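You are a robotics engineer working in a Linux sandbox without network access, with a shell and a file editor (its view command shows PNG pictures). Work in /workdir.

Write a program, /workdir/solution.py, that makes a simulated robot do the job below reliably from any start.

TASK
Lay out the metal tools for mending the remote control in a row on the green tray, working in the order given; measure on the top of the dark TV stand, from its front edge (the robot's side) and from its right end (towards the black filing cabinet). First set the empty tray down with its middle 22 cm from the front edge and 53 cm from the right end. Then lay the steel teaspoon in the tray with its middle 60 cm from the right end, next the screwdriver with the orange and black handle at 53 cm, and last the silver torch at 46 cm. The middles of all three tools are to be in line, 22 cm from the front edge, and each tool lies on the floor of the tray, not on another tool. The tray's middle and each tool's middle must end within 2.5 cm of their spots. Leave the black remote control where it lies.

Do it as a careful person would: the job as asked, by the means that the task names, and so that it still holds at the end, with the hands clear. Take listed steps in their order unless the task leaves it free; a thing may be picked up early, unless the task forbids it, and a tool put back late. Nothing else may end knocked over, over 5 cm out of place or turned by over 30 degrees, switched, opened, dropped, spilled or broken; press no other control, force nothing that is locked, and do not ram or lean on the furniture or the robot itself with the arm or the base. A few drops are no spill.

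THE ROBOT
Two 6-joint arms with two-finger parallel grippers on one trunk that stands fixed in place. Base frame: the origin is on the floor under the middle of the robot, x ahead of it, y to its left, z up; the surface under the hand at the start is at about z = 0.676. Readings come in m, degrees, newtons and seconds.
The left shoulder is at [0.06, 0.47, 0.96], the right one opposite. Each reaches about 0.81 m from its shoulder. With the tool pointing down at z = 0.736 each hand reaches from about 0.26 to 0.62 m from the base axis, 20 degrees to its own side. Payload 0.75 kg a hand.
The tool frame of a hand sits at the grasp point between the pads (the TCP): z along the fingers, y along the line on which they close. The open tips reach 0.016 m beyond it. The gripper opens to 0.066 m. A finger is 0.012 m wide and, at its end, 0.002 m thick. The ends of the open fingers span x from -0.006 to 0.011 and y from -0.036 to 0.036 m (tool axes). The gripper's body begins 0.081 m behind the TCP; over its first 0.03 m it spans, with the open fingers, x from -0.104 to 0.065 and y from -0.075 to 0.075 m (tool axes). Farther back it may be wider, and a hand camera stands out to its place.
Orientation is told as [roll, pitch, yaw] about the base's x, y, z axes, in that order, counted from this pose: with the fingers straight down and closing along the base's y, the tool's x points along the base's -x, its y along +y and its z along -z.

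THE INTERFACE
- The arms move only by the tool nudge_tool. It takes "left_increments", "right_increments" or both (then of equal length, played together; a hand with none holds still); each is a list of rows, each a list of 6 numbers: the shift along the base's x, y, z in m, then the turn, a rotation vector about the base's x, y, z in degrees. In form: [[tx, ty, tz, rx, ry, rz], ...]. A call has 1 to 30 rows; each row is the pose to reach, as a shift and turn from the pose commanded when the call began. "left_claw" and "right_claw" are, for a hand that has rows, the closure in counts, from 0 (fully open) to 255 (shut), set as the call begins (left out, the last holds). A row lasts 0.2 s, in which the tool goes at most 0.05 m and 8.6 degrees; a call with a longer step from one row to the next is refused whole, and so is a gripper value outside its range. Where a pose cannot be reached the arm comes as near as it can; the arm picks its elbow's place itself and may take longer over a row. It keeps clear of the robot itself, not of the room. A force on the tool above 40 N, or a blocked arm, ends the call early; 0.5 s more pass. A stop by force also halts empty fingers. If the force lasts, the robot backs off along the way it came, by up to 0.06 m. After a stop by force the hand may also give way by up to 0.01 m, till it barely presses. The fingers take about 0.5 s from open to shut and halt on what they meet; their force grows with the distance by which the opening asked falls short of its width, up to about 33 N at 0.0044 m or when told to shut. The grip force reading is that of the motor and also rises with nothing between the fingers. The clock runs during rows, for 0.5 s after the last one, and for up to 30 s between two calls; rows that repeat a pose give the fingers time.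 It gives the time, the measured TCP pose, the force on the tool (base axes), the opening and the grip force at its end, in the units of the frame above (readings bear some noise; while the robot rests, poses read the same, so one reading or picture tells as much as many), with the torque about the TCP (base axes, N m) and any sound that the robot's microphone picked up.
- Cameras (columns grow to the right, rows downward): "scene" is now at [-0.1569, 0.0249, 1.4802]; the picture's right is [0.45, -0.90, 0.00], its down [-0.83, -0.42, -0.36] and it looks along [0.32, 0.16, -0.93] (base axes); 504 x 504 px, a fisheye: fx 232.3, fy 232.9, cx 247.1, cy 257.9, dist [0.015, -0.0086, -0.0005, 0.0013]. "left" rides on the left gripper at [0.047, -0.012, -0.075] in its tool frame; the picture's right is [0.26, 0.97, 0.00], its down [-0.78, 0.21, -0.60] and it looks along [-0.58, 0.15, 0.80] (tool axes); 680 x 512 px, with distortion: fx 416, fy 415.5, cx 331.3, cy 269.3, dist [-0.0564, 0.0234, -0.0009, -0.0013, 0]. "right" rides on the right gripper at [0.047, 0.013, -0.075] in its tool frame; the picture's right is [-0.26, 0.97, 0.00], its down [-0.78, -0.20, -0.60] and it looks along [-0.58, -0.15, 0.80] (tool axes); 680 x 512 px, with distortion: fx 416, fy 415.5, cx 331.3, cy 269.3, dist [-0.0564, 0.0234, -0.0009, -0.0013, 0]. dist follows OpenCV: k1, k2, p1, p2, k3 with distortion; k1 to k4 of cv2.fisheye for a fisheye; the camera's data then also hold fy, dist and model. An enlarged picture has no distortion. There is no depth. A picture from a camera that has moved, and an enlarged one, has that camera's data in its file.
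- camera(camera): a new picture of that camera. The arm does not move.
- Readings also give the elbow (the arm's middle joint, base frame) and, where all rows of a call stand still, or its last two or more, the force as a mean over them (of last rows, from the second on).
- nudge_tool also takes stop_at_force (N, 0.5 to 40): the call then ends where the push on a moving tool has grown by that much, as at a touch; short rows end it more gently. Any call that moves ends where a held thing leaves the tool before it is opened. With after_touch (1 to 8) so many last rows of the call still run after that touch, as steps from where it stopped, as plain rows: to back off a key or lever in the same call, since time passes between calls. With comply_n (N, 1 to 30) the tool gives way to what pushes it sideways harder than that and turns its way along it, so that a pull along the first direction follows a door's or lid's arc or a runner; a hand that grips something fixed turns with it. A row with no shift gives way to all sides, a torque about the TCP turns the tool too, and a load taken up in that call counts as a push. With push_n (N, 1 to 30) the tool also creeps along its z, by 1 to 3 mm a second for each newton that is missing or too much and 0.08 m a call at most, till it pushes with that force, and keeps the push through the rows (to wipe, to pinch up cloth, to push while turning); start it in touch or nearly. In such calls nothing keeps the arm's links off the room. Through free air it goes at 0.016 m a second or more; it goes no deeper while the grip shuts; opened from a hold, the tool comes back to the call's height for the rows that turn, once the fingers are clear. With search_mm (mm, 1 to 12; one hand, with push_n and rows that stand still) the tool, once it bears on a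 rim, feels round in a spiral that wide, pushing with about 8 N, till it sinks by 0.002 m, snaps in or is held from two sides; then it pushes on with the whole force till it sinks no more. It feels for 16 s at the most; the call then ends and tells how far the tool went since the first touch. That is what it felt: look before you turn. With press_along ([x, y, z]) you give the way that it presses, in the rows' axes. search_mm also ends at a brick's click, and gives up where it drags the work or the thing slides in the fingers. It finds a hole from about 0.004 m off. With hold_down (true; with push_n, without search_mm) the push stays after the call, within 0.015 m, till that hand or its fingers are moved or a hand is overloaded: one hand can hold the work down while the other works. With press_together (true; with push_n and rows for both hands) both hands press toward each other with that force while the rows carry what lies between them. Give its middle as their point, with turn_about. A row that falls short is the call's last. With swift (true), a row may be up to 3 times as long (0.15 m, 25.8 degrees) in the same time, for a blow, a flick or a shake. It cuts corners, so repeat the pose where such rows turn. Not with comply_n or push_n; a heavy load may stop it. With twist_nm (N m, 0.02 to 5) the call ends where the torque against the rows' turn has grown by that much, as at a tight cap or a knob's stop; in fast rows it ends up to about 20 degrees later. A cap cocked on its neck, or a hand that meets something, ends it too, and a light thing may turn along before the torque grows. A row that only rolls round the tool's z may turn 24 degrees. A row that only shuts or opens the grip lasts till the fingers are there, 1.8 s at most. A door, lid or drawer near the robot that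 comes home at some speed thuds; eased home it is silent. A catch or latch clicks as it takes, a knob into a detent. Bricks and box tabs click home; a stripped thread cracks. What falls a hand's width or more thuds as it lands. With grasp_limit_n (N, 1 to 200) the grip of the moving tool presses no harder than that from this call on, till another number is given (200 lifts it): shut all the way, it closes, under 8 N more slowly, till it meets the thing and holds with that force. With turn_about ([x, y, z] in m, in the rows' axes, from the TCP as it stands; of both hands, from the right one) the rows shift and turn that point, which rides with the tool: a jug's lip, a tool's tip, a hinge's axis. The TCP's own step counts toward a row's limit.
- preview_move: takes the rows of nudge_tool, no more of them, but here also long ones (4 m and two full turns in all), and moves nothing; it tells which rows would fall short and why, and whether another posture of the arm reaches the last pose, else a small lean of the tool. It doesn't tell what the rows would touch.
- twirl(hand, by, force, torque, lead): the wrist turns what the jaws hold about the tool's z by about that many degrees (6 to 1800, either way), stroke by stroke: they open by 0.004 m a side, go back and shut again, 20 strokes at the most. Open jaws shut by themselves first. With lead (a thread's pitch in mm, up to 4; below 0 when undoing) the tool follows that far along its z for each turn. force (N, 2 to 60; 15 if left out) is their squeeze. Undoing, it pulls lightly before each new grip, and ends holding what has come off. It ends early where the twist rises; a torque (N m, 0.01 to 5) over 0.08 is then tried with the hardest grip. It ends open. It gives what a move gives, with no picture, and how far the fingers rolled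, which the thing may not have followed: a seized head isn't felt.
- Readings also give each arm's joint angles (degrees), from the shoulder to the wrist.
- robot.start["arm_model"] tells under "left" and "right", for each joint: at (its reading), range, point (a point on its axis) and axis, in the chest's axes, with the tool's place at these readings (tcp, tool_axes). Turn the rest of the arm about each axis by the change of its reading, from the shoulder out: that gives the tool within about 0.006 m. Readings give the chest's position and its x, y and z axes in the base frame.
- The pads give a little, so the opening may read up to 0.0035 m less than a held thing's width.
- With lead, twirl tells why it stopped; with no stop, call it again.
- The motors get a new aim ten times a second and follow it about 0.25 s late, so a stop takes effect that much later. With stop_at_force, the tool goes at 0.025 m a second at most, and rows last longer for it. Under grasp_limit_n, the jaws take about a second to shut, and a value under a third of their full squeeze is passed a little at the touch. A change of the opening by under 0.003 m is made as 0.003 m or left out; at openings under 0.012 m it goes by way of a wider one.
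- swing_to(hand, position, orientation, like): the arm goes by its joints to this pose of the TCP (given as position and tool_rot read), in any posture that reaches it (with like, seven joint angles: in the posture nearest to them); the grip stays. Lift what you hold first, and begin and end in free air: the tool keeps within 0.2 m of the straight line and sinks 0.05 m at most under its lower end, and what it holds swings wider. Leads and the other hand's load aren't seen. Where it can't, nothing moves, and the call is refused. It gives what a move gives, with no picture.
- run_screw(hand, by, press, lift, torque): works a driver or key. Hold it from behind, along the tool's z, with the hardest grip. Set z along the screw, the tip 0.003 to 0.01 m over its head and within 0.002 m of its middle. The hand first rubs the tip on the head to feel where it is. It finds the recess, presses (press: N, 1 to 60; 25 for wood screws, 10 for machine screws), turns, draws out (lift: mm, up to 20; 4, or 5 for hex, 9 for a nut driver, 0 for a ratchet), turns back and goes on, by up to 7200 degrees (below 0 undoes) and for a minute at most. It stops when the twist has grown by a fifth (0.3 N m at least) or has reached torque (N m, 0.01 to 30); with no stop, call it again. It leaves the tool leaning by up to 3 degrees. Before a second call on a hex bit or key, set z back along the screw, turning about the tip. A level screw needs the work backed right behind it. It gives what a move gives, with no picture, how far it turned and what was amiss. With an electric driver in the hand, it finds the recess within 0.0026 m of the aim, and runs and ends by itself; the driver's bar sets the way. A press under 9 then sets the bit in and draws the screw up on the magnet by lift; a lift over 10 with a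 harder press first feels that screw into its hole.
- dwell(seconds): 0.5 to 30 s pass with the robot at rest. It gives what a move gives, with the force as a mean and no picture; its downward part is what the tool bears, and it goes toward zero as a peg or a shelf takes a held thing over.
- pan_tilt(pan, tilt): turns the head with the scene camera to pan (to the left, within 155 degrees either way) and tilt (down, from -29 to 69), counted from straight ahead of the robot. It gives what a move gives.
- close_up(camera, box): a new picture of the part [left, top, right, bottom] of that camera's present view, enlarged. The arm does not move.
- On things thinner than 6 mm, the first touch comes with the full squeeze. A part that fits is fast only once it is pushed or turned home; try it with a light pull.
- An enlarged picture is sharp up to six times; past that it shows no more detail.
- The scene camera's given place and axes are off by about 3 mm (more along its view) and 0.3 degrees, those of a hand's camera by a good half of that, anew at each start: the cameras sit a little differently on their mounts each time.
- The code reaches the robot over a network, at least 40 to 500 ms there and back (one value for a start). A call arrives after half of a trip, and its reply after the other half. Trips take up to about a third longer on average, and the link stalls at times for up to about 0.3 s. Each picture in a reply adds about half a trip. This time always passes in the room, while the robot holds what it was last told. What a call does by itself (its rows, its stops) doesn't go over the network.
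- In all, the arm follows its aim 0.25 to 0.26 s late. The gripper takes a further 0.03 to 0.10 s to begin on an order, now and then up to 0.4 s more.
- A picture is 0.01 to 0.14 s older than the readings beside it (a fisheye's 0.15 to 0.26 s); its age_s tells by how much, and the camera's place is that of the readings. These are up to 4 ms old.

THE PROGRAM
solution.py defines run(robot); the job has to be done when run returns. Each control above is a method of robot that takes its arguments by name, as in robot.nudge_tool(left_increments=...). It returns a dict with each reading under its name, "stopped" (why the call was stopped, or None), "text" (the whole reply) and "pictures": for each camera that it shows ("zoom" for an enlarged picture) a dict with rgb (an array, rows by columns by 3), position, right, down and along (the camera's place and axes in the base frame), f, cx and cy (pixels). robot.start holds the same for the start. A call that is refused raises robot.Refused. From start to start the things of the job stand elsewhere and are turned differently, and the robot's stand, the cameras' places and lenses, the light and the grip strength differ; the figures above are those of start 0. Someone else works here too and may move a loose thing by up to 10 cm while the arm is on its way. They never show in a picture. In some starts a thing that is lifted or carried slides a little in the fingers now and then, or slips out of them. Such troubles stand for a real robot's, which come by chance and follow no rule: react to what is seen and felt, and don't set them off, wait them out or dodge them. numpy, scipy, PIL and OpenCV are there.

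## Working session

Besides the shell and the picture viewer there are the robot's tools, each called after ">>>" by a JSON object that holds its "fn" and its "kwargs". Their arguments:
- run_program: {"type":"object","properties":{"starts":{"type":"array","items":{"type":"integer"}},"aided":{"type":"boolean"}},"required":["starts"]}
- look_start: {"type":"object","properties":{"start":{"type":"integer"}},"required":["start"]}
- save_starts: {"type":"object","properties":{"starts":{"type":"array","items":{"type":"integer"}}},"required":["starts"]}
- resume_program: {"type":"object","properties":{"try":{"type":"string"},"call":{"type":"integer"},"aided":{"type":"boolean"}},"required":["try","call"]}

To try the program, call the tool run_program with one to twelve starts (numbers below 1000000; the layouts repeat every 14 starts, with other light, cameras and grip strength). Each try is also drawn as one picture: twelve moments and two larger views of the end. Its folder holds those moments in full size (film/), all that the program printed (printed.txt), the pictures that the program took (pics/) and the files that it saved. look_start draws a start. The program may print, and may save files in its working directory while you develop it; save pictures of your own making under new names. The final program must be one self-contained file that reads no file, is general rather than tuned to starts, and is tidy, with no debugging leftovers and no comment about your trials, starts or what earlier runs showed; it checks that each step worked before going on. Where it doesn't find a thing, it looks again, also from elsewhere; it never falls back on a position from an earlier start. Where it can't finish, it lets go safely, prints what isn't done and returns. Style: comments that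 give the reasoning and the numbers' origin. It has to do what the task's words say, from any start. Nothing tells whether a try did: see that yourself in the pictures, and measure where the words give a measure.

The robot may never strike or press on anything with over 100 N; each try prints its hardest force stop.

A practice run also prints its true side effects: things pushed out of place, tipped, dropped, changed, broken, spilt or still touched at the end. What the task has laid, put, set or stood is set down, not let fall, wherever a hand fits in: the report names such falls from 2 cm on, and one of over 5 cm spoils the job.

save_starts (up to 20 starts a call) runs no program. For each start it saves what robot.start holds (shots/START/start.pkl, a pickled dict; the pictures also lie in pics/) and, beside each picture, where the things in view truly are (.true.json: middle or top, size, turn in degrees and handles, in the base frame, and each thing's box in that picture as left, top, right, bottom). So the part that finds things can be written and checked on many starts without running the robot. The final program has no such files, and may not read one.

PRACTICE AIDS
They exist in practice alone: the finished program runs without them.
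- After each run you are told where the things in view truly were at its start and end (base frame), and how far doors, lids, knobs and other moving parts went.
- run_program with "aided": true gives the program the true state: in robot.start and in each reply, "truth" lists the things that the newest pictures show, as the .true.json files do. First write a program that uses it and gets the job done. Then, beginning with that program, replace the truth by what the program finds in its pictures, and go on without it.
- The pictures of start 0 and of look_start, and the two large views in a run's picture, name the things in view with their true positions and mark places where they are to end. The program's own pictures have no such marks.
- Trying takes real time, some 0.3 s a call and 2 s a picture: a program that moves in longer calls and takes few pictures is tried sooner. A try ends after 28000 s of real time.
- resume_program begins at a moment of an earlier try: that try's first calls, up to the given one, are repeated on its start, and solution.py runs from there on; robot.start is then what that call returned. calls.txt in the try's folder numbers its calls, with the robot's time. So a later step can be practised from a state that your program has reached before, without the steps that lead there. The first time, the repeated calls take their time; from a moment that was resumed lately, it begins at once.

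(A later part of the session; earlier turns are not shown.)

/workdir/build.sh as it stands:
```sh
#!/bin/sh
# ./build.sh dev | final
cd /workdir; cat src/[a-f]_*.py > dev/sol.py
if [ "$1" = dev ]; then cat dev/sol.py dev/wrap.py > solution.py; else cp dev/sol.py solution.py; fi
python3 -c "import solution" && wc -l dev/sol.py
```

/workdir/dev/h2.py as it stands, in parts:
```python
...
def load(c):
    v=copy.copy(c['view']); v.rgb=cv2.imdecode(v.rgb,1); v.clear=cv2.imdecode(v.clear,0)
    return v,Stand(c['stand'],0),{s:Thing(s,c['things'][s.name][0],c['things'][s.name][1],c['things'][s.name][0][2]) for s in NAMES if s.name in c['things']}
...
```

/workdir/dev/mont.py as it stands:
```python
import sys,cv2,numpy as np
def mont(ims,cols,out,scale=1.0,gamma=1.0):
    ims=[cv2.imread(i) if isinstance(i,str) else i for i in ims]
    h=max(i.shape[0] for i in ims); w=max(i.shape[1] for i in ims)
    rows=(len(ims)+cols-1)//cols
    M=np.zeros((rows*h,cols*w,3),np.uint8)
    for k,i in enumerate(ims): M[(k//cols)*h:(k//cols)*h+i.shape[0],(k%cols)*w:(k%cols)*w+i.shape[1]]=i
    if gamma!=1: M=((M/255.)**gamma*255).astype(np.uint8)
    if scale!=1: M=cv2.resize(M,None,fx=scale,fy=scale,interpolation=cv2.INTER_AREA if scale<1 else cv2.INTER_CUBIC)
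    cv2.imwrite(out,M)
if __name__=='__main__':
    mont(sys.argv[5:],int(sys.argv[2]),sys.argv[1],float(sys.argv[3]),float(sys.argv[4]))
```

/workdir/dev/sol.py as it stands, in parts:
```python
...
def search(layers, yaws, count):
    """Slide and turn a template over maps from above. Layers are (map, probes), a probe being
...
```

```bash
cd /workdir; cat dev/wrap.py; cat dev/res.py; sed -n 1,60p dev/p2.py
```

```text
# ======== development wrapper ========
import pickle as _pk, time as _time, traceback as _tb, builtins as _b
_run = run
_NAMES={'tray':'tent peg tray','teaspoon':'teaspoon','screwdriver':'cross screwdriver','torch':'torch','remote control':'remote control'}
def _draw(v,things,name):
    im=((v.rgb[...,::-1]/255.)**.7*255).astype(np.uint8).copy()
    im[v.clear==0]=im[v.clear==0]//4*3+np.uint8([40,0,0])
    for t in things:
        if t is None or t.shape is REMOTE and v.p[2]<1.3: continue
        U=v.project(t.outline(v.p)[0] if t.shape is not REMOTE else t.placed(t.shape.rings[1]))
        for u in U[v.shows(U)]: cv2.circle(im,(int(u[0]*8),int(u[1]*8)),9,(0,255,255),-1,cv2.LINE_AA,3)
    cv2.imwrite(name,im,[cv2.IMWRITE_JPEG_QUALITY,80])
def run(robot):
    F=open('dev.txt','w'); calls=[]; S={'t':0,'truth':{},'n':0}
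    def log(*a): _b.print(f"[{len(calls):3d} {S['t']:5.0f}]",*a,file=F,flush=True)
    def pr(*a): _b.print(*a); log('>>',*a)
    globals()['print']=pr
    np.set_printoptions(linewidth=200,suppress=True,precision=1)
    class P:
        Refused=robot.Refused; start=robot.start
        def __getattr__(s,n):
            def f(**k):
                r=getattr(robot,n)(**k); S['t']=r.get('t',S['t'])
                S['truth'].update({t['name']:t for t in r.get('truth',[])})
                q=dict(r); q['pictures']={c:{**p,'rgb':cv2.imencode('.png',p['rgb'])[1]} for c,p in (r.get('pictures') or {}).items()}
                calls.append((n,k,q)); S['last']=r
                if r.get('stopped'): log('STOP',r['stopped'][:70],[r[s+'_position'] for s in ('left','right')])
                return r
            return f
    def tr(name):
        t=S['truth'].get(_NAMES[name]); return t and (np.array(t['centre']),t['yaw'],t.get('tilt'))
    def hook(cls,name,after):
        old=getattr(cls,name) if cls else globals()[name]
        def new(*a,**k):
            t0=_time.process_time(); r=old(*a,**k); after(r,_time.process_time()-t0,*a,**k); return r
        setattr(cls,name,new) if cls else globals().__setitem__(name,new)
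    def a_move(r,dt,arm,p,R,*a,**k):
        log('  move',arm.side[0],np.round((p-[0,0,TOP])/MM).astype(int),'miss',r/MM,'F',S['last'][arm.side+'_force'],'op',round(arm.opening/MM,1))
    hook(Arm,'move',a_move)
    hook(Arm,'grip',lambda r,dt,arm,o: log('  grip',round(o/MM,1),'->',round(arm.opening/MM,1),S['last'][arm.side+'_grip_force']))
    def a_cal(r,dt,arm,view,things):
        p,R=arm.pose; S['n']+=1; _draw(arm.posed(view),[x[0] for x in r],f"v{S['n']:03d}_{arm.side}.jpg")
        log('  cal',S['n'],'dp',(p-S['p0'])/MM,{(t.shape.name[:4] if t.shape else 'st'):round(float(a),2) for t,a in r if a==a})
    def a_pic(r,dt,arm): S['p0']=arm.pose[0]; S['view']=r
    hook(Arm,'calibrate',a_cal); hook(Arm,'picture',a_pic)
    def a_find(r,dt,view,stand,known,*a):
        S['n']+=1; _draw(view,[stand,*r.values()],f"v{S['n']:03d}_survey.jpg"); o=[]
        for sh,t in r.items():
            T=tr(sh.name); o.append(f"{sh.name[:4]} {np.round(t.p[:2]/MM).astype(int)} {t.yaw/DEG:.0f}"+(f" e{np.round((t.p-T[0])[:2]/MM).astype(int)}"+(f" TILT{T[2]} z{T[0][2]}" if T[2] and T[2]>3 else '') if T else ''))
        log('SURVEY',S['n'],f'{dt:.1f}s goal',np.round(stand.spot(.22,.53)[:2]/MM).astype(int),' | '.join(o))
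    hook(None,'find_things',a_find)
    def say(r):
        n=r.pick.row; roll=lambda g: int(round(np.arcsin(g.R[2,1])/DEG))
        return f"{r.arm.side[0]}:{r.thing.shape.name[:4]} c{r.cost:.0f} g{n//18}{'+-'[n//9%2]}p{n%9*10-40} r{roll(r.pick)},{roll(r.place)} ->{r.target.p[0]:.3f},{r.target.p[1]:.3f},{r.target.yaw/DEG:.0f}"
    def a_plan(r,dt,job,*a): log('PLAN',say(r) if r else None,f'{dt:.1f}s','unsettled',[s.name[:4] for s in job.unsettled])
    hook(Job,'plan_tray',a_plan); hook(Job,'plan_tool',a_plan)
    hook(Surroundings,'blocks',lambda r,dt,s,shape,grip,way: log('  blocked',r[[0,-1]] if len(r) else None,'of',len(way),f'{dt:.1f}s'))
    def a_sight(r,dt,job,arm,thing,close=False):
        T=tr(thing.shape.name)
        log('  sight',np.round(r.p[:2]/MM,1),round(r.yaw/DEG,1),'pitch',round(np.arcsin(-r.R[2,0])/DEG),'was',np.round(thing.p[:2]/MM,1),*(('truth',np.round(T[0]/MM),T[1],T[2]) if T else ()))
    hook(Job,'sight',a_sight)
    def a_fit(r,dt,view,*a): S['fit']=(view,r)
    hook(None,'fit',a_fit)
    def a_held(r,dt,job,arm,shape,grip):
        meant,seen=r; v,(t,ag)=S['fit']; S['n']+=1; _draw(v,[t],f"v{S['n']:03d}_held.jpg"); T=tr(shape.name)
        log('  held',S['n'],'agree',round(float(ag),2),'slide',meant.local(t.p)/MM,rotvec(meant.R.T@t.R)/DEG,'seen',np.round(t.p/MM),round(t.yaw/DEG,1),*(('truth',np.round(T[0]/MM),T[1],T[2]) if T else ()))
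    hook(Job,'in_hand',a_held)
    if '_sabotage' in globals(): _sabotage(robot,S,log,hook)
    try: _run(P())
    except Exception: log(_tb.format_exc()); raise
    finally: _pk.dump((robot.start,calls),open('calls.pkl','wb')); F.close()
# final errors of a run, from the last truth in the calls (aided) 
import sys,glob,pickle,numpy as np
for f in sorted(glob.glob(f'/workdir/runs/{sys.argv[1]}_*/calls.pkl')):
    s,c=pickle.load(open(f,'rb')); T={t['name']:t for t in s['truth']}; T0=dict(T)
    for n,k,q in c: T.update({t['name']:t for t in q.get('truth',[])})
    top=T['tv stand top']['top']; g=np.array([top[0]-.005,top[1]+.021])
    print(f.split('/')[-2],[round(1000*float(np.linalg.norm(np.array(T[n]['centre'][:2])-g-[0,d]))) for n,d in (('tent peg tray',0),('teaspoon',.07),('cross screwdriver',0),('torch',-.07))],'remote',round(1000*float(np.linalg.norm(np.subtract(T['remote control']['centre'],T0['remote control']['centre'])))))
# Monte Carlo of the planner with disturbances and slips
import sys; sys.path[:0]=['/workdir/dev']
from p1 import *
def free(j,t,gap=.003):
    if j.stand.margin(t.surface).min()<0.005: return False
    for o in j.things.values():
        if o.shape is t.shape: continue
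        if t.shape is TRAY:
            i=inside(o.surface,t,gap)
            if i.any(): return False
        elif o.shape is TRAY:
            i=inside(t.surface,o,gap)
            if i.any() and not inside(t.surface,o,-.004).all(): return False
        elif t.clearance(o)<gap: return False
    return True
def settle(j,t):
    if t.shape is not TRAY: t.p[2]=ground(t.p,j.things[TRAY])
    return t
def one(seed):
    rng=np.random.default_rng(seed); j=layout(seed%14); out=[]; nd=ns=0
    e=np.r_[rng.normal(size=2)*.006,0,0,0,0]; j.stand=j.stand.moved(e); j.things={s:t.moved(e) for s,t in j.things.items()}
    for k in range(25):
        u=j.unmet()
        if not u: return seed,True,out
        j.met=set(itertools.takewhile(lambda s: s not in u,SPOTS))
        try: r=j.plan_tray() if u[0] is TRAY else j.plan_tool(u[0])
        except Setback as e: out.append(str(e)); break
        if r is None: out.append('NO PLAN '+u[0].name); break
        sh=r.thing.shape; x=rng.random(); done=False
        if x<.2 and nd<1:
            for _ in range(50):
                a=rng.uniform(0,7); d=rng.uniform(.05,.1)
                t=r.thing.moved(np.r_[d*np.cos(a),d*np.sin(a),0,0,0,rng.normal()*5*DEG])
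                if free(j,t,.01) and ground(t.p,j.things[TRAY])==ground(r.thing.p,j.things[TRAY]) or sh is TRAY and free(j,t,.01):
                    j.things[sh]=t; nd+=1; done=True; out.append(f'PUSH {sh.name[:4]} {t.p[0]:.3f},{t.p[1]:.3f},{t.yaw/DEG:.0f}'); break
        elif x>.7 and ns<3:
            for _ in range(50):
                f=rng.random()
                t=r.thing.moved(np.r_[f*(r.target.p-r.thing.p)+np.r_[rng.normal(size=2)*.006,0],0,0,f*wrap(r.target.yaw-r.thing.yaw)+rng.normal()*(2 if sh is TRAY else 12)*DEG])
                if free(j,t,.001):
                    j.things[sh]=settle(j,t); j.unsettled.add(sh); ns+=1; done=True; out.append(f'SLIP {sh.name[:4]} {t.p[0]:.3f},{t.p[1]:.3f},{t.yaw/DEG:.0f}'); break
        if done: continue
        out.append(say(r)); j.stops[sh]+=1; j.things[sh]=r.target; j.unsettled.discard(sh)
        order=list(SPOTS); j.unsettled.update(t for t in order[order.index(u[0])+1:] if inside(j.things[t].p,j.things[TRAY],0))
    pickle.dump({s.name:(t.p,t.yaw) for s,t in j.things.items()}|{'unsettled':[s.name for s in j.unsettled]},open(f'/workdir/tmp/mc_{seed}.pkl','wb'))
    return seed,False,out
if __name__=='__main__':
    import multiprocessing as mp
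    seeds=range(int(sys.argv[1]),int(sys.argv[2])) if sys.argv[1]!='only' else map(int,sys.argv[2:])
    for s,ok,out in mp.Pool(int(__import__('os').environ.get('NP',2))).imap(one,seeds): print(s,s%14,ok,len(out),' | '.join(out),flush=True)
```

```bash
cd /workdir; sed -n 218,232p runs/019_start2/dev.txt | cut -c1-200; sed -n 275,300p runs/019_start2/dev.txt | cut -c1-200; ls runs/019_start2 | grep -E "v04[4-7]|v05[01]"; python3 dev/mont.py tmp/m.jpg 3 0.8 1 runs/019_start2/v04[567]_left.jpg runs/019_start2/v049_left.jpg runs/019_start2/v05[01]_left.jpg
```

```text
[199   297] SURVEY 44 4.2s goal [418  49] tray [422  49] 1 e[ 0 -3] | scre [ 539 -351] 91 e[ 0 -2] | torc [ 368 -251] 1 e[ 0 -3] | teas [525 226] 178 e[-4 -4] TILT13 z0.683 | remo [ 418 -348] 0 e[-2  
[199   297] PLAN l:teas c28 g1-p-10 r-20,0 ->0.420,0.119,-179 4.1s unsettled ['teas']
[199   297] >> left hand: teaspoon to x 0.420, y 0.119
[200   308]   grip 66.0 -> 65.9 0.0
[201   311]   move l [504 278 153] miss [7.5 0.6 9.4] F [-12.0, 2.5, 4.9] op 65.9
[202   311]   cal 45 dp [1.3 0.6 0.1] {'st': 0.75, 'tray': 0.86, 'teas': 0.74}
[202   311]   sight [525.1 226.9] 177.7 pitch 0 was [524.6 225.7] truth [529. 230. 683.] 175.0 13
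[203   312]   move l [515 257  93] miss [ 0.6 -0.1  2.9] F [-12.6, 4.6, 5.7] op 65.9
[204   312]   cal 46 dp [0.8 0.7 0.2] {'st': 0.92, 'tray': 0.8, 'teas': 0.74}
[204   312]   sight [525.3 227. ] 177.9 pitch 0 was [525.1 226.9] truth [529. 230. 683.] 175.0 13
[205   315]   grip 12.3 -> 12.8 0.1
[206   316]   move l [520 246  63] miss [-0.4 -1.6  1.1] F [-11.5, 4.7, 7.3] op 12.8
[207   316]   cal 47 dp [0.4 0.2 0.3] {'tray': 0.93, 'teas': 0.49}
[207   316]   sight [520.5 198.4] 178.5 pitch 0 was [525.3 227. ] truth [529. 230. 683.] 175.0 13
[208   318]   move l [518 253  75] miss [-0.9  1.  -0.5] F [13.8, -5.4, -10.1] op 12.8
[245   378] >> left hand: teaspoon to x 0.420, y 0.119
[246   392]   grip 66.0 -> 65.9 0.0
[248   400]   move l [485 252 153] miss [ 2.7 -2.2  3.2] F [-11.4, 5.8, 4.0] op 65.9
[249   400]   cal 57 dp [-1.5 -1.3 -1. ] {'st': 0.58, 'tray': 0.89, 'teas': 0.51}
[249   400]   sight [526.9 229. ] 176.8 pitch 0 was [524.7 225.6] truth [529. 230. 683.] 175.0 13
[250   402]   move l [498 245  93] miss [ 0.3 -0.8 -0.2] F [-12.6, 4.3, 5.4] op 65.9
[251   402]   cal 58 dp [-0.3  0.2  0.1] {'tray': 0.88, 'teas': 0.53}
[251   402]   sight [527.7 228.7] 175.8 pitch 0 was [526.9 229. ] truth [529. 230. 683.] 175.0 13
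[252   405]   grip 12.8 -> 12.6 0.0
[253   407]   move l [504 241  63] miss [-1.2  0.1 -0.9] F [-11.9, 5.4, 6.6] op 12.6
[254   407]   cal 59 dp [-0.1  0.1  0.3] {'tray': 0.87, 'teas': 0.67}
[254   407]   sight [529.  228.6] 175.6 pitch 0 was [527.7 228.7] truth [529. 230. 683.] 175.0 13
[255   409]   move l [509 237  41] miss [-0.3  0.3  0.6] F [-11.5, 4.1, 6.7] op 12.6
[256   409]   cal 60 dp [-0.   0.3  0.2] {'tray': 0.88, 'teas': 0.71}
[256   409]   sight [529.9 228.8] 175.2 pitch 0 was [529.  228.6] truth [529. 230. 683.] 175.0 13
[257   411]   move l [513 234  23] miss [-0.7 -0.2 -0. ] F [-12.4, 5.3, 7.6] op 12.6
[258   412]   grip 0.0 -> 4.0 33.1
[258   412]   blocked [ 0 10] of 17 0.0s
[259   414] STOP stopped in row 5 (left hand): the held thing left the tool; the comman [[0.5156, 0.2347, 0.7521], [0.2593, -0.44, 1.0471]]
[260   415]   move l [516 234  77] miss [-1.1  2.2 -1.1] F [3.7, -2.6, -6.6] op 0.0
[261   417]   grip 14.6 -> 15.0 0.0
[262   419]   move l [505 247 155] miss [ -6.1   4.9 -11.6] F [14.9, -7.5, -6.5] op 15.0
[264   427]   move l [240 380 374] miss [-3.9  2.4 -7.1] F [8.3, -6.8, 2.2] op 15.0
[265   428] >> the left arm stopped: stopped in row 5 (left hand): the held thing left the tool; the commanded pose is now the measured one
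[268   428] SURVEY 61 5.3s goal [418  50] tray [422  48] -179 e[ 0 -3] | scre [ 539 -351] 91 e[ 0 -2] | torc [ 368 -251] 1 e[ 0 -3] | teas [537 228] 167 e[-3 -4] TILT18 z0.683 | remo [ 418 -348] 0 e[-
[268   428] PLAN l:teas c18 g0-p-20 r-10,0 ->0.420,0.120,-179 4.4s unsettled ['teas']
v044_survey.jpg
v045_left.jpg
v046_left.jpg
v047_left.jpg
v050_left.jpg
v051_left.jpg
```

View /workdir/tmp/m.jpg

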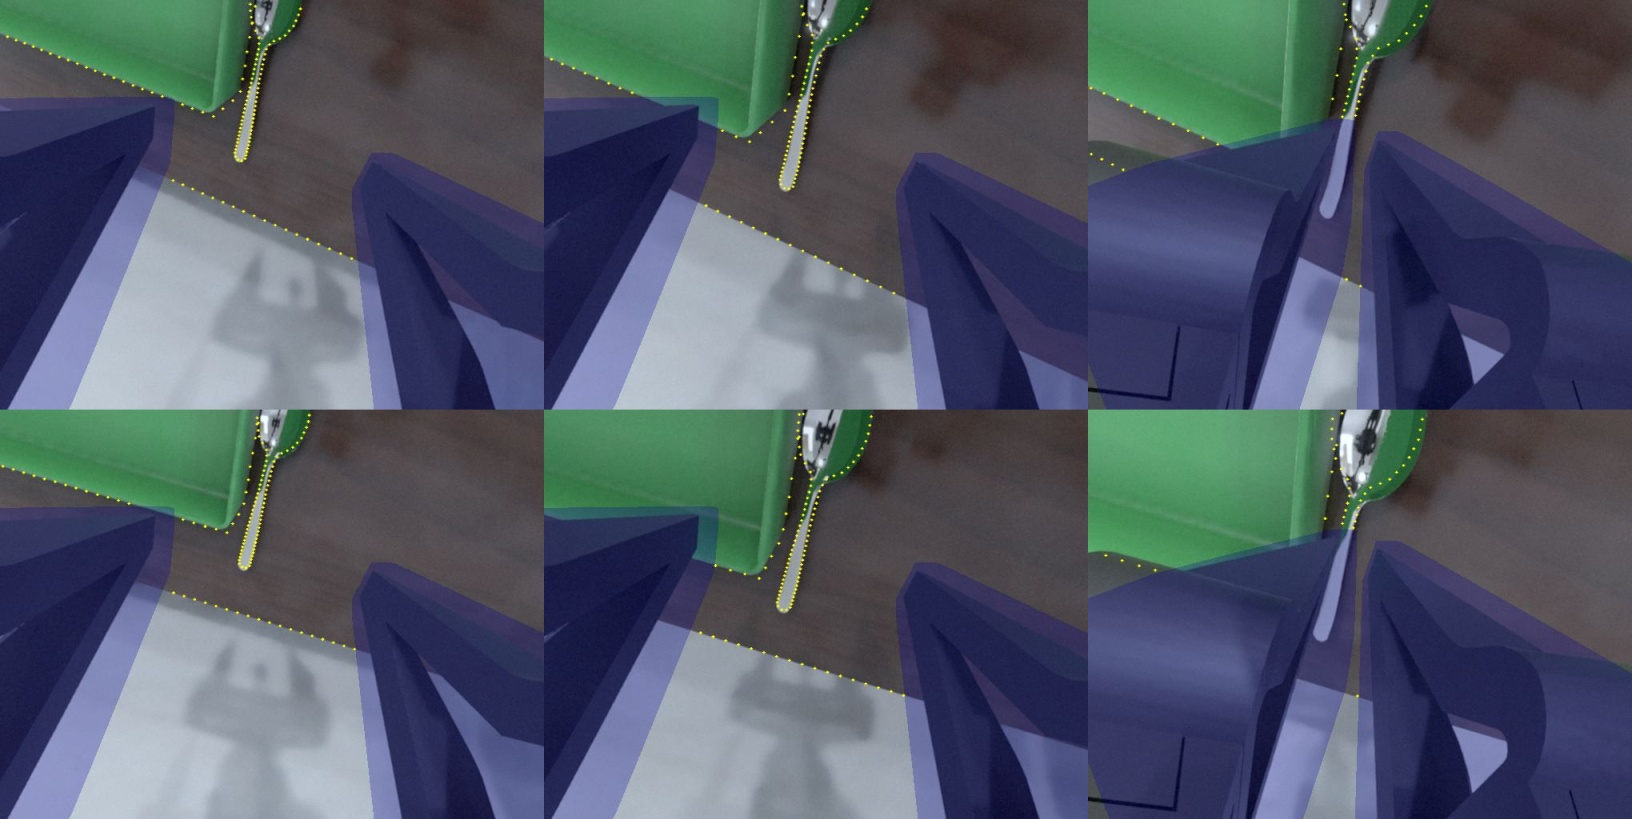

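```bash
cd /workdir; ls shots | tr '\n' ' '; python3 - <<'E'
import json,glob,numpy as np
for s in range(14):
    T={}
    for f in glob.glob(f'shots/{s}/pics/*.true.json')+glob.glob(f'shots/{s}/*.true.json'):
        d=json.load(open(f)); d=d if isinstance(d,list) else d.get('things',d)
        T.update({t['name']:t for t in d})
    top=T['tv stand top']
    if s==0: print(list(T)); print(top)
    print(s,top.get('top'),top.get('size'),top.get('yaw'),[(n,np.round(np.subtract(t.get('centre',t.get('top')),top['top']),3).tolist()) for n,t in T.items() if 'ball' in n])
E
```

```text
0 1 10 11 12 13 14 15 16 17 18 19 2 3 4 5 6 7 8 9 ['tent peg tray', 'tv stand top', 'teaspoon', 'cross screwdriver', 'torch', 'remote control']
{'name': 'tv stand top', 'top': [0.523, 0.079, 0.676], 'size': [0.94, 0.4], 'yaw': -90.0}
0 [0.523, 0.079, 0.676] [0.94, 0.4] -90.0 []
1 [0.473, -0.021, 0.676] [0.94, 0.4] -90.0 []
2 [0.423, 0.029, 0.676] [0.94, 0.4] -90.0 []
3 [0.523, -0.021, 0.676] [0.94, 0.4] -90.0 []
4 [0.473, -0.021, 0.676] [0.94, 0.4] -90.0 []
5 [0.423, -0.021, 0.676] [0.94, 0.4] -90.0 []
6 [0.523, 0.029, 0.676] [0.94, 0.4] -90.0 []
7 [0.423, 0.029, 0.676] [0.94, 0.4] -90.0 []
8 [0.523, -0.021, 0.676] [0.94, 0.4] -90.0 []
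9 [0.473, 0.029, 0.676] [0.94, 0.4] -90.0 []
10 [0.523, 0.079, 0.676] [0.94, 0.4] -90.0 []
11 [0.423, -0.021, 0.676] [0.94, 0.4] -90.0 []
12 [0.523, -0.021, 0.676] [0.94, 0.4] -90.0 []
13 [0.523, -0.021, 0.676] [0.94, 0.4] -90.0 []
```

```bash
cd /workdir; ./build.sh final; export OMP_NUM_THREADS=1; timeout 560 env NP=2 python3 dev/p2.py 300 370 > tmp/p2_new.txt 2>&1; wc -l tmp/p2_new.txt; grep -c True tmp/p2_new.txt; grep False tmp/p2_new.txt | cut -c1-600
```

```text
1403 dev/sol.py
70 tmp/p2_new.txt
70
```

View /workdir/start0/pics/000_scene.png

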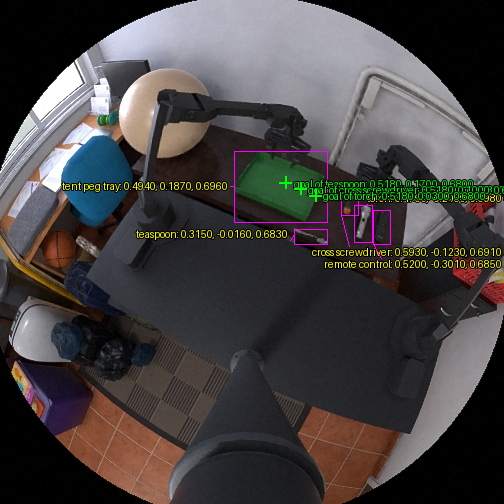

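```bash
cd /workdir; ./build.sh dev; tail -3 solution.py | cut -c1-100; grep -c -i sabotage solution.py
```

```text
1403 dev/sol.py
    try: _run(P())
    except Exception: log(_tb.format_exc()); raise
    finally: _pk.dump((robot.start,calls),open('calls.pkl','wb')); F.close()
1
```

>>> {"fn": "run_program", "kwargs": {"starts": [1400,1401,1402,1403,1404,1405,1406], "aided": false}}

```text
start 1400: the program ran to its end; ended at 376 s after 246 calls; force stops 0; side effects: none; picture: runs/020_start1400/film.png
truly, at the start (base frame, m): tent peg tray middle [0.494, 0.187, 0.696], turned 0.0 degrees; tv stand top top [0.523, 0.079, 0.676], turned -90.0 degrees; teaspoon middle [0.315, -0.016, 0.683], turned -90.0 degrees; cross screwdriver middle [0.593, -0.123, 0.691], turned 0.0 degrees; torch middle [0.476, -0.205, 0.698], turned 0.0 degrees; remote control middle [0.52, -0.301, 0.685], turned -90.0 degrees
truly, at the end (base frame, m): tent peg tray middle [0.523, 0.1, 0.696], turned 0.0 degrees; tv stand top top [0.523, 0.079, 0.676], turned -90.0 degrees; teaspoon middle [0.523, 0.174, 0.687], turned 1.0 degrees; cross screwdriver middle [0.522, 0.109, 0.695], turned -1.0 degrees; torch middle [0.522, 0.031, 0.702], turned -1.0 degrees
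left hand: tray to x 0.523, y 0.099
left hand: teaspoon to x 0.524, y 0.169
right hand: screwdriver to x 0.524, y -0.000
left hand: screwdriver to x 0.524, y 0.099
right hand: torch to x 0.344, y -0.062
left hand: torch to x 0.526, y 0.029
left hand: torch to x 0.526, y 0.029
Done: tray 5 mm off, teaspoon 3 mm off, screwdriver 7 mm off, torch 4 mm off.

start 1401: the program ran to its end; ended at 347 s after 200 calls; force stops 0; side effects: none; picture: runs/020_start1401/film.png
truly, at the start (base frame, m): tent peg tray middle [0.438, 0.2, 0.696], turned 0.0 degrees; tv stand top top [0.473, -0.021, 0.676], turned -90.0 degrees; teaspoon middle [0.31, -0.227, 0.683], turned -90.0 degrees; cross screwdriver middle [0.582, -0.271, 0.691], turned 0.0 degrees; torch middle [0.449, -0.358, 0.698], turned 0.0 degrees; remote control middle [0.47, -0.51, 0.685], turned -90.0 degrees
truly, at the end (base frame, m): tent peg tray middle [0.472, 0.0, 0.696], turned 0.0 degrees; tv stand top top [0.473, -0.021, 0.676], turned -90.0 degrees; teaspoon middle [0.476, 0.071, 0.687], turned -1.0 degrees; cross screwdriver middle [0.47, 0.003, 0.695], turned 0.0 degrees; torch middle [0.476, -0.068, 0.702], turned 179.0 degrees; remote control middle [0.47, -0.51, 0.685], turned -90.0 degrees; exercise ball middle [0.47, 0.687, 0.894], turned -90.0 degrees
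left hand: tray to x 0.477, y -0.006
the tray is not where it was seen
left hand: tray to x 0.477, y -0.006
right hand: teaspoon to x 0.297, y -0.046
left hand: teaspoon to x 0.478, y 0.064
right hand: screwdriver to x 0.478, y -0.006
right hand: torch to x 0.478, y -0.076
Done: tray 2 mm off, teaspoon 4 mm off, screwdriver 2 mm off, torch 4 mm off.

start 1402: the program ran to its end; ended at 339 s after 235 calls; force stops 0; side effects: none; picture: runs/020_start1402/film.png
truly, at the start (base frame, m): tent peg tray middle [0.41, 0.28, 0.696], turned 0.0 degrees; tv stand top top [0.423, 0.029, 0.676], turned -90.0 degrees; teaspoon middle [0.296, -0.074, 0.683], turned -90.0 degrees; cross screwdriver middle [0.551, -0.157, 0.691], turned 0.0 degrees; torch middle [0.368, -0.248, 0.698], turned 0.0 degrees; remote control middle [0.42, -0.348, 0.685], turned -90.0 degrees
truly, at the end (base frame, m): tent peg tray middle [0.42, 0.05, 0.696], turned 0.0 degrees; tv stand top top [0.423, 0.029, 0.676], turned -90.0 degrees; teaspoon middle [0.425, 0.12, 0.687], turned 179.0 degrees; cross screwdriver middle [0.419, 0.05, 0.695], turned 0.0 degrees; torch middle [0.421, -0.017, 0.702], turned 180.0 degrees; remote control middle [0.42, -0.348, 0.685], turned -90.0 degrees; exercise ball middle [0.42, 0.737, 0.894], turned -90.0 degrees
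right hand: screwdriver to x 0.542, y -0.350
left hand: teaspoon to x 0.577, y 0.400
left hand: tray to x 0.419, y 0.049
the tray lies otherwise than it seemed
left hand: tray to x 0.419, y 0.049
the tray lies otherwise than it seemed
left hand: tray to x 0.419, y 0.049
left hand: teaspoon to x 0.420, y 0.119
right hand: screwdriver to x 0.421, y 0.049
right hand: torch to x 0.421, y -0.021
Done: tray 3 mm off, teaspoon 6 mm off, screwdriver 1 mm off, torch 2 mm off.

start 1403: the program ran to its end; ended at 252 s after 178 calls; force stops 0; side effects: none; picture: runs/020_start1403/film.png
truly, at the start (base frame, m): tent peg tray middle [0.56, 0.136, 0.696], turned 0.0 degrees; tv stand top top [0.523, -0.021, 0.676], turned -90.0 degrees; teaspoon middle [0.336, -0.27, 0.683], turned -90.0 degrees; cross screwdriver middle [0.524, -0.31, 0.691], turned 0.0 degrees; torch middle [0.531, -0.376, 0.698], turned 0.0 degrees; remote control middle [0.482, -0.44, 0.685], turned -90.0 degrees
truly, at the end (base frame, m): tent peg tray middle [0.523, 0.003, 0.696], turned 0.0 degrees; tv stand top top [0.523, -0.021, 0.676], turned -90.0 degrees; teaspoon middle [0.527, 0.074, 0.687], turned 0.0 degrees; cross screwdriver middle [0.523, 0.005, 0.695], turned -1.0 degrees; torch middle [0.521, -0.075, 0.702], turned 1.0 degrees; remote control middle [0.482, -0.44, 0.685], turned -90.0 degrees; exercise ball middle [0.52, 0.687, 0.894], turned -90.0 degrees
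left hand: tray to x 0.522, y 0.004
right hand: teaspoon to x 0.342, y -0.066
left hand: teaspoon to x 0.524, y 0.073
right hand: screwdriver to x 0.523, y 0.004
right hand: torch to x 0.523, y -0.066
Done: tray 3 mm off, teaspoon 6 mm off, screwdriver 3 mm off, torch 7 mm off.

start 1404: the program ran to its end; ended at 302 s after 209 calls; force stops 0; side effects: none; picture: runs/020_start1404/film.png
truly, at the start (base frame, m): tent peg tray middle [0.457, 0.28, 0.696], turned 0.0 degrees; tv stand top top [0.473, -0.021, 0.676], turned -90.0 degrees; teaspoon middle [0.345, -0.154, 0.683], turned -90.0 degrees; cross screwdriver middle [0.608, -0.193, 0.691], turned 0.0 degrees; torch middle [0.498, -0.325, 0.698], turned 0.0 degrees; remote control middle [0.515, -0.44, 0.685], turned -90.0 degrees
truly, at the end (base frame, m): tent peg tray middle [0.476, -0.002, 0.696], turned 0.0 degrees; tv stand top top [0.473, -0.021, 0.676], turned -90.0 degrees; teaspoon middle [0.475, 0.067, 0.687], turned -1.0 degrees; cross screwdriver middle [0.475, 0.006, 0.695], turned 0.0 degrees; torch middle [0.472, -0.062, 0.702], turned 1.0 degrees; exercise ball middle [0.47, 0.687, 0.894], turned -90.0 degrees; remote control middle [0.515, -0.44, 0.685], turned -90.0 degrees
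right hand: screwdriver to x 0.580, y -0.250
right hand: teaspoon to x 0.299, y -0.011
left hand: tray to x 0.479, y -0.000
left hand: teaspoon to x 0.481, y 0.070
right hand: screwdriver to x 0.481, y -0.000
right hand: torch to x 0.482, y -0.070
Done: tray 4 mm off, teaspoon 3 mm off, screwdriver 6 mm off, torch 9 mm off.

start 1405: the program ran to its end; ended at 353 s after 218 calls; force stops 0; side effects: none; picture: runs/020_start1405/film.png
truly, at the start (base frame, m): tent peg tray middle [0.386, 0.122, 0.696], turned 0.0 degrees; tv stand top top [0.423, -0.021, 0.676], turned -90.0 degrees; teaspoon middle [0.274, -0.218, 0.683], turned -90.0 degrees; cross screwdriver middle [0.424, -0.229, 0.691], turned 0.0 degrees; torch middle [0.392, -0.37, 0.698], turned 0.0 degrees; remote control middle [0.42, -0.495, 0.685], turned -90.0 degrees
truly, at the end (base frame, m): tent peg tray middle [0.416, 0.006, 0.696], turned 0.0 degrees; tv stand top top [0.423, -0.021, 0.676], turned -90.0 degrees; teaspoon middle [0.426, 0.072, 0.687], turned -177.0 degrees; cross screwdriver middle [0.422, 0.014, 0.695], turned 1.0 degrees; torch middle [0.426, -0.064, 0.702], turned 179.0 degrees; exercise ball middle [0.42, 0.687, 0.894], turned -90.0 degrees; remote control middle [0.42, -0.495, 0.685], turned -90.0 degrees
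left hand: tray to x 0.415, y 0.010
right hand: teaspoon to x 0.334, y -0.030
left hand: teaspoon to x 0.414, y 0.080
right hand: screwdriver to x 0.413, y 0.010
the right arm stopped: stopped in row 3 (right hand): the held thing left the tool; the commanded pose is now the measured one
right hand: screwdriver to x 0.413, y 0.010
the screwdriver lies otherwise than it seemed
right hand: screwdriver to x 0.413, y 0.010
the screwdriver lies otherwise than it seemed
right hand: screwdriver to x 0.413, y 0.010
right hand: torch to x 0.413, y -0.060
Done: tray 3 mm off, teaspoon 7 mm off, screwdriver 7 mm off, torch 4 mm off.

start 1406: the program ran to its end; ended at 424 s after 273 calls; force stops 0; side effects: none; picture: runs/020_start1406/film.png
truly, at the start (base frame, m): tent peg tray middle [0.486, 0.299, 0.696], turned 0.0 degrees; tv stand top top [0.523, 0.029, 0.676], turned -90.0 degrees; teaspoon middle [0.398, -0.197, 0.683], turned -90.0 degrees; cross screwdriver middle [0.666, -0.148, 0.691], turned 0.0 degrees; torch middle [0.576, -0.242, 0.698], turned 0.0 degrees; remote control middle [0.52, -0.365, 0.685], turned -90.0 degrees
truly, at the end (base frame, m): tent peg tray middle [0.525, 0.046, 0.696], turned 0.0 degrees; tv stand top top [0.523, 0.029, 0.676], turned -90.0 degrees; teaspoon middle [0.526, 0.115, 0.687], turned -1.0 degrees; cross screwdriver middle [0.525, 0.049, 0.695], turned -1.0 degrees; torch middle [0.524, -0.015, 0.702], turned 2.0 degrees
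right hand: screwdriver to x 0.545, y -0.173
the screwdriver does not seem to sit well in the fingers
right hand: screwdriver to x 0.526, y -0.173
the screwdriver lies otherwise than it seemed
right hand: screwdriver to x 0.526, y -0.173
the screwdriver lies otherwise than it seemed
left hand: tray to x 0.525, y 0.047
right hand: teaspoon to x 0.345, y -0.023
left hand: teaspoon to x 0.526, y 0.118
right hand: screwdriver to x 0.526, y 0.048
the right arm stopped: stopped in row 3 (right hand): the held thing left the tool; the commanded pose is now the measured one
right hand: screwdriver to x 0.525, y 0.007
left hand: screwdriver to x 0.527, y 0.047
right hand: torch to x 0.527, y -0.023
Done: tray 4 mm off, teaspoon 5 mm off, screwdriver 1 mm off, torch 7 mm off.
```

```bash
cd /workdir; ls runs/020_start1400 | grep -v "^v0" ; tail -3 runs/020_start1400/printed.txt; for s in 1402 1405 1406; do echo == $s; grep -E "SURVEY|PLAN|>>|sight|held|STOP" runs/020_start$s/dev.txt | grep -B4 -A3 -E "otherwise|sit well" | cut -c1-190 | head -36; done
```

```text
calls.pkl
calls.txt
dev.txt
film
film.png
pics
printed.txt
solution.py
left hand: torch to x 0.526, y 0.029
left hand: torch to x 0.526, y 0.029
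Done: tray 5 mm off, teaspoon 3 mm off, screwdriver 7 mm off, torch 4 mm off.
== 1402
[ 85   120] PLAN l:tray c1 g4+p10 r0,0 ->0.419,0.049,-180 0.1s unsettled []
[ 85   120] >> left hand: tray to x 0.419, y 0.049
[ 88   132]   sight [409.8 276.1] -179.9 pitch 0 was [410.7 275.6]
[ 90   133]   sight [432.1 278. ] -179.9 pitch 0 was [409.8 276.1]
[ 93   140] >> the tray lies otherwise than it seemed
[ 93   140] PLAN l:tray c1 g4+p0 r0,0 ->0.419,0.049,-180 0.1s unsettled []
[ 93   140] >> left hand: tray to x 0.419, y 0.049
[ 96   145]   sight [430.8 228.5] -179.7 pitch 0 was [432.1 278. ]
[ 99   152] >> the tray lies otherwise than it seemed
[ 99   152] PLAN l:tray c2 g4+p-10 r0,0 ->0.419,0.049,-180 0.1s unsettled []
[ 99   152] >> left hand: tray to x 0.419, y 0.049
[102   157]   sight [430.7 228.2] -179.7 pitch 0 was [430.8 228.5]
== 1405
[133   214] PLAN r:scre c4 g0+p0 r0,10 ->0.413,0.010,-1 0.3s unsettled ['scre']
[133   214] >> right hand: screwdriver to x 0.413, y 0.010
[136   225]   sight [ 415.8 -225.4] -0.4 pitch 0 was [ 415.2 -224.6]
[138   227]   sight [ 391.  -259.7] -0.1 pitch 0 was [ 415.8 -225.4]
[141   233] >> the screwdriver lies otherwise than it seemed
[141   233] PLAN r:scre c5 g0-p0 r0,-10 ->0.413,0.010,-1 0.3s unsettled ['scre']
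[141   233] >> right hand: screwdriver to x 0.413, y 0.010
[145   243]   sight [ 359.9 -303.4] 0.2 pitch 0 was [ 391.  -259.7]
[149   253] >> the screwdriver lies otherwise than it seemed
[149   253] PLAN r:scre c7 g0+p0 r0,10 ->0.413,0.010,-1 0.3s unsettled ['scre']
[149   253] >> right hand: screwdriver to x 0.413, y 0.010
[152   258]   sight [ 359.5 -304.7] 0.5 pitch 0 was [ 359.9 -303.4]
== 1406
[ 19    31]   sight [ 668.4 -151.6] -0.4 pitch 0 was [ 668.8 -151.7]
[ 22    35]   sight [ 668.4 -151.7] -0.4 pitch 0 was [ 668.4 -151.6]
[ 24    37]   sight [ 668.5 -151.7] -0.5 pitch 0 was [ 668.4 -151.7]
[ 29    43]   held 8 agree 0.39 slide [-0.6  0.8 -1.8] [0.  0.9 0.2] seen [ 668. -147.  695.] -0.2
[ 38    58] >> the screwdriver does not seem to sit well in the fingers
[ 41    58] SURVEY 9 6.5s goal [525  47] tray [489 299] -0 | scre [ 669 -149] -2 | torc [ 582 -246] 0 | teas [ 400 -200] -90 | remo [ 520 -368] 0
[ 41    58] PLAN r:scre c32 g0-p30 r0,10 ->0.526,-0.173,0 0.6s unsettled ['scre']
[ 41    58] >> right hand: screwdriver to x 0.526, y -0.173
[ 45    77]   sight [ 668.5 -148.5] -1.8 pitch 0 was [ 668.6 -148.6]
[ 47    79]   sight [ 646.5 -160.4] -2.3 pitch 0 was [ 668.5 -148.5]
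[ 51    91] >> the screwdriver lies otherwise than it seemed
[ 51    91] PLAN r:scre c27 g0+p-20 r10,0 ->0.526,-0.173,0 0.6s unsettled ['scre']
[ 51    91] >> right hand: screwdriver to x 0.526, y -0.173
[ 54    96]   sight [ 599.4 -196.4] -6.4 pitch 0 was [ 646.5 -160.4]
[ 57   102] >> the screwdriver lies otherwise than it seemed
[ 57   102] PLAN l:tray c2 g0-p-10 r0,0 ->0.525,0.047,0 0.1s unsettled ['scre']
[ 57   102] >> left hand: tray to x 0.525, y 0.047
[ 64   113]   sight [489.5 298.8] -0.0 pitch 0 was [489.1 299. ]
```

View /workdir/runs/020_start1406/film.png

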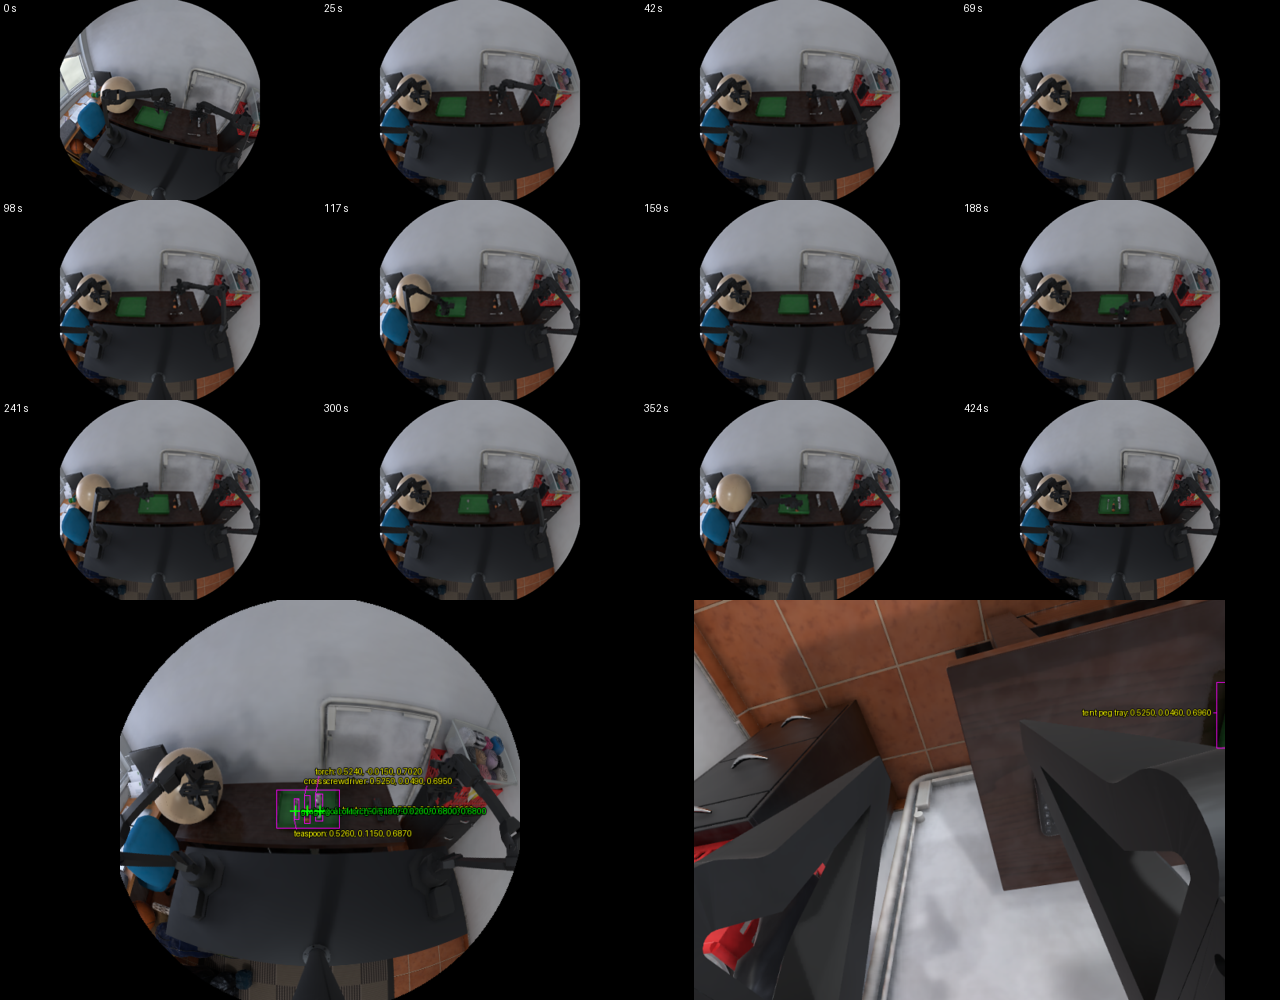

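```bash
cd /workdir; python3 - <<'E'
import glob,re,pickle,numpy as np
rows=[]
for f in sorted(glob.glob('runs/01[0-9]_*/dev.txt')):
    try: s,c=pickle.load(open(f.replace('dev.txt','calls.pkl'),'rb'))
    except Exception: continue
    T={t['name']:t for t in s.get('truth',[])}
    if 'tv stand top' not in T: continue
    top=T['tv stand top']['top']; g=np.array([top[0]-.005,top[1]+.021])*1000
    L=[l for l in open(f) if 'SURVEY' in l]
    if not L: continue
    l=L[-1]; m=re.search(r'goal \[\s*(-?\d+)\s+(-?\d+)\] tray \[\s*(-?\d+)\s+(-?\d+)\] \S+ e\[\s*(-?\d+)\s+(-?\d+)\]',l)
    if not m: continue
    v=np.array(m.groups(),float)
    rows.append((int(f.split('start')[1].split('/')[0]),top[0],*(v[:2]-g),*(v[:2]-g-v[4:])))
rows=np.array(rows); 
u={}
for r in rows: u[int(r[0])]=r
R=np.array(list(u.values())); np.set_printoptions(suppress=True,precision=1,linewidth=150)
print(R[np.argsort(R[:,1])][:,[0,2,3,4,5]].T); print(np.sort(R[:,1])*1000); print(R[:,4:].mean(0),R[:,4:].std(0))
E
```

```text
[[ 2. 11.  7.  5. 16. 21. 25.  9.  1.  4. 13. 12.  6.  3.  0. 10. 20.  8.]
 [ 0.  6.  3.  8.  4.  5. -8.  4.  9.  0.  2. -2.  8.  3.  1.  8.  4.  2.]
 [-1. -1. -6. 13.  8.  5. 10.  3.  2.  4. -2. -1. 12.  8.  1. -4. -5. -2.]
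 [-1.  3.  2.  2.  1.  3. -2.  0.  2.  1.  1.  0.  2.  2.  1.  2.  2.  2.]
 [ 3. -1. -1.  6.  4.  2.  8.  5.  2.  2.  3.  4.  4.  4.  3.  0. -1.  2.]]
[423. 423. 423. 423. 423. 423. 423. 473. 473. 473. 523. 523. 523. 523. 523. 523. 523. 523.]
[1.3 2.7] [1.3 2.4]
```

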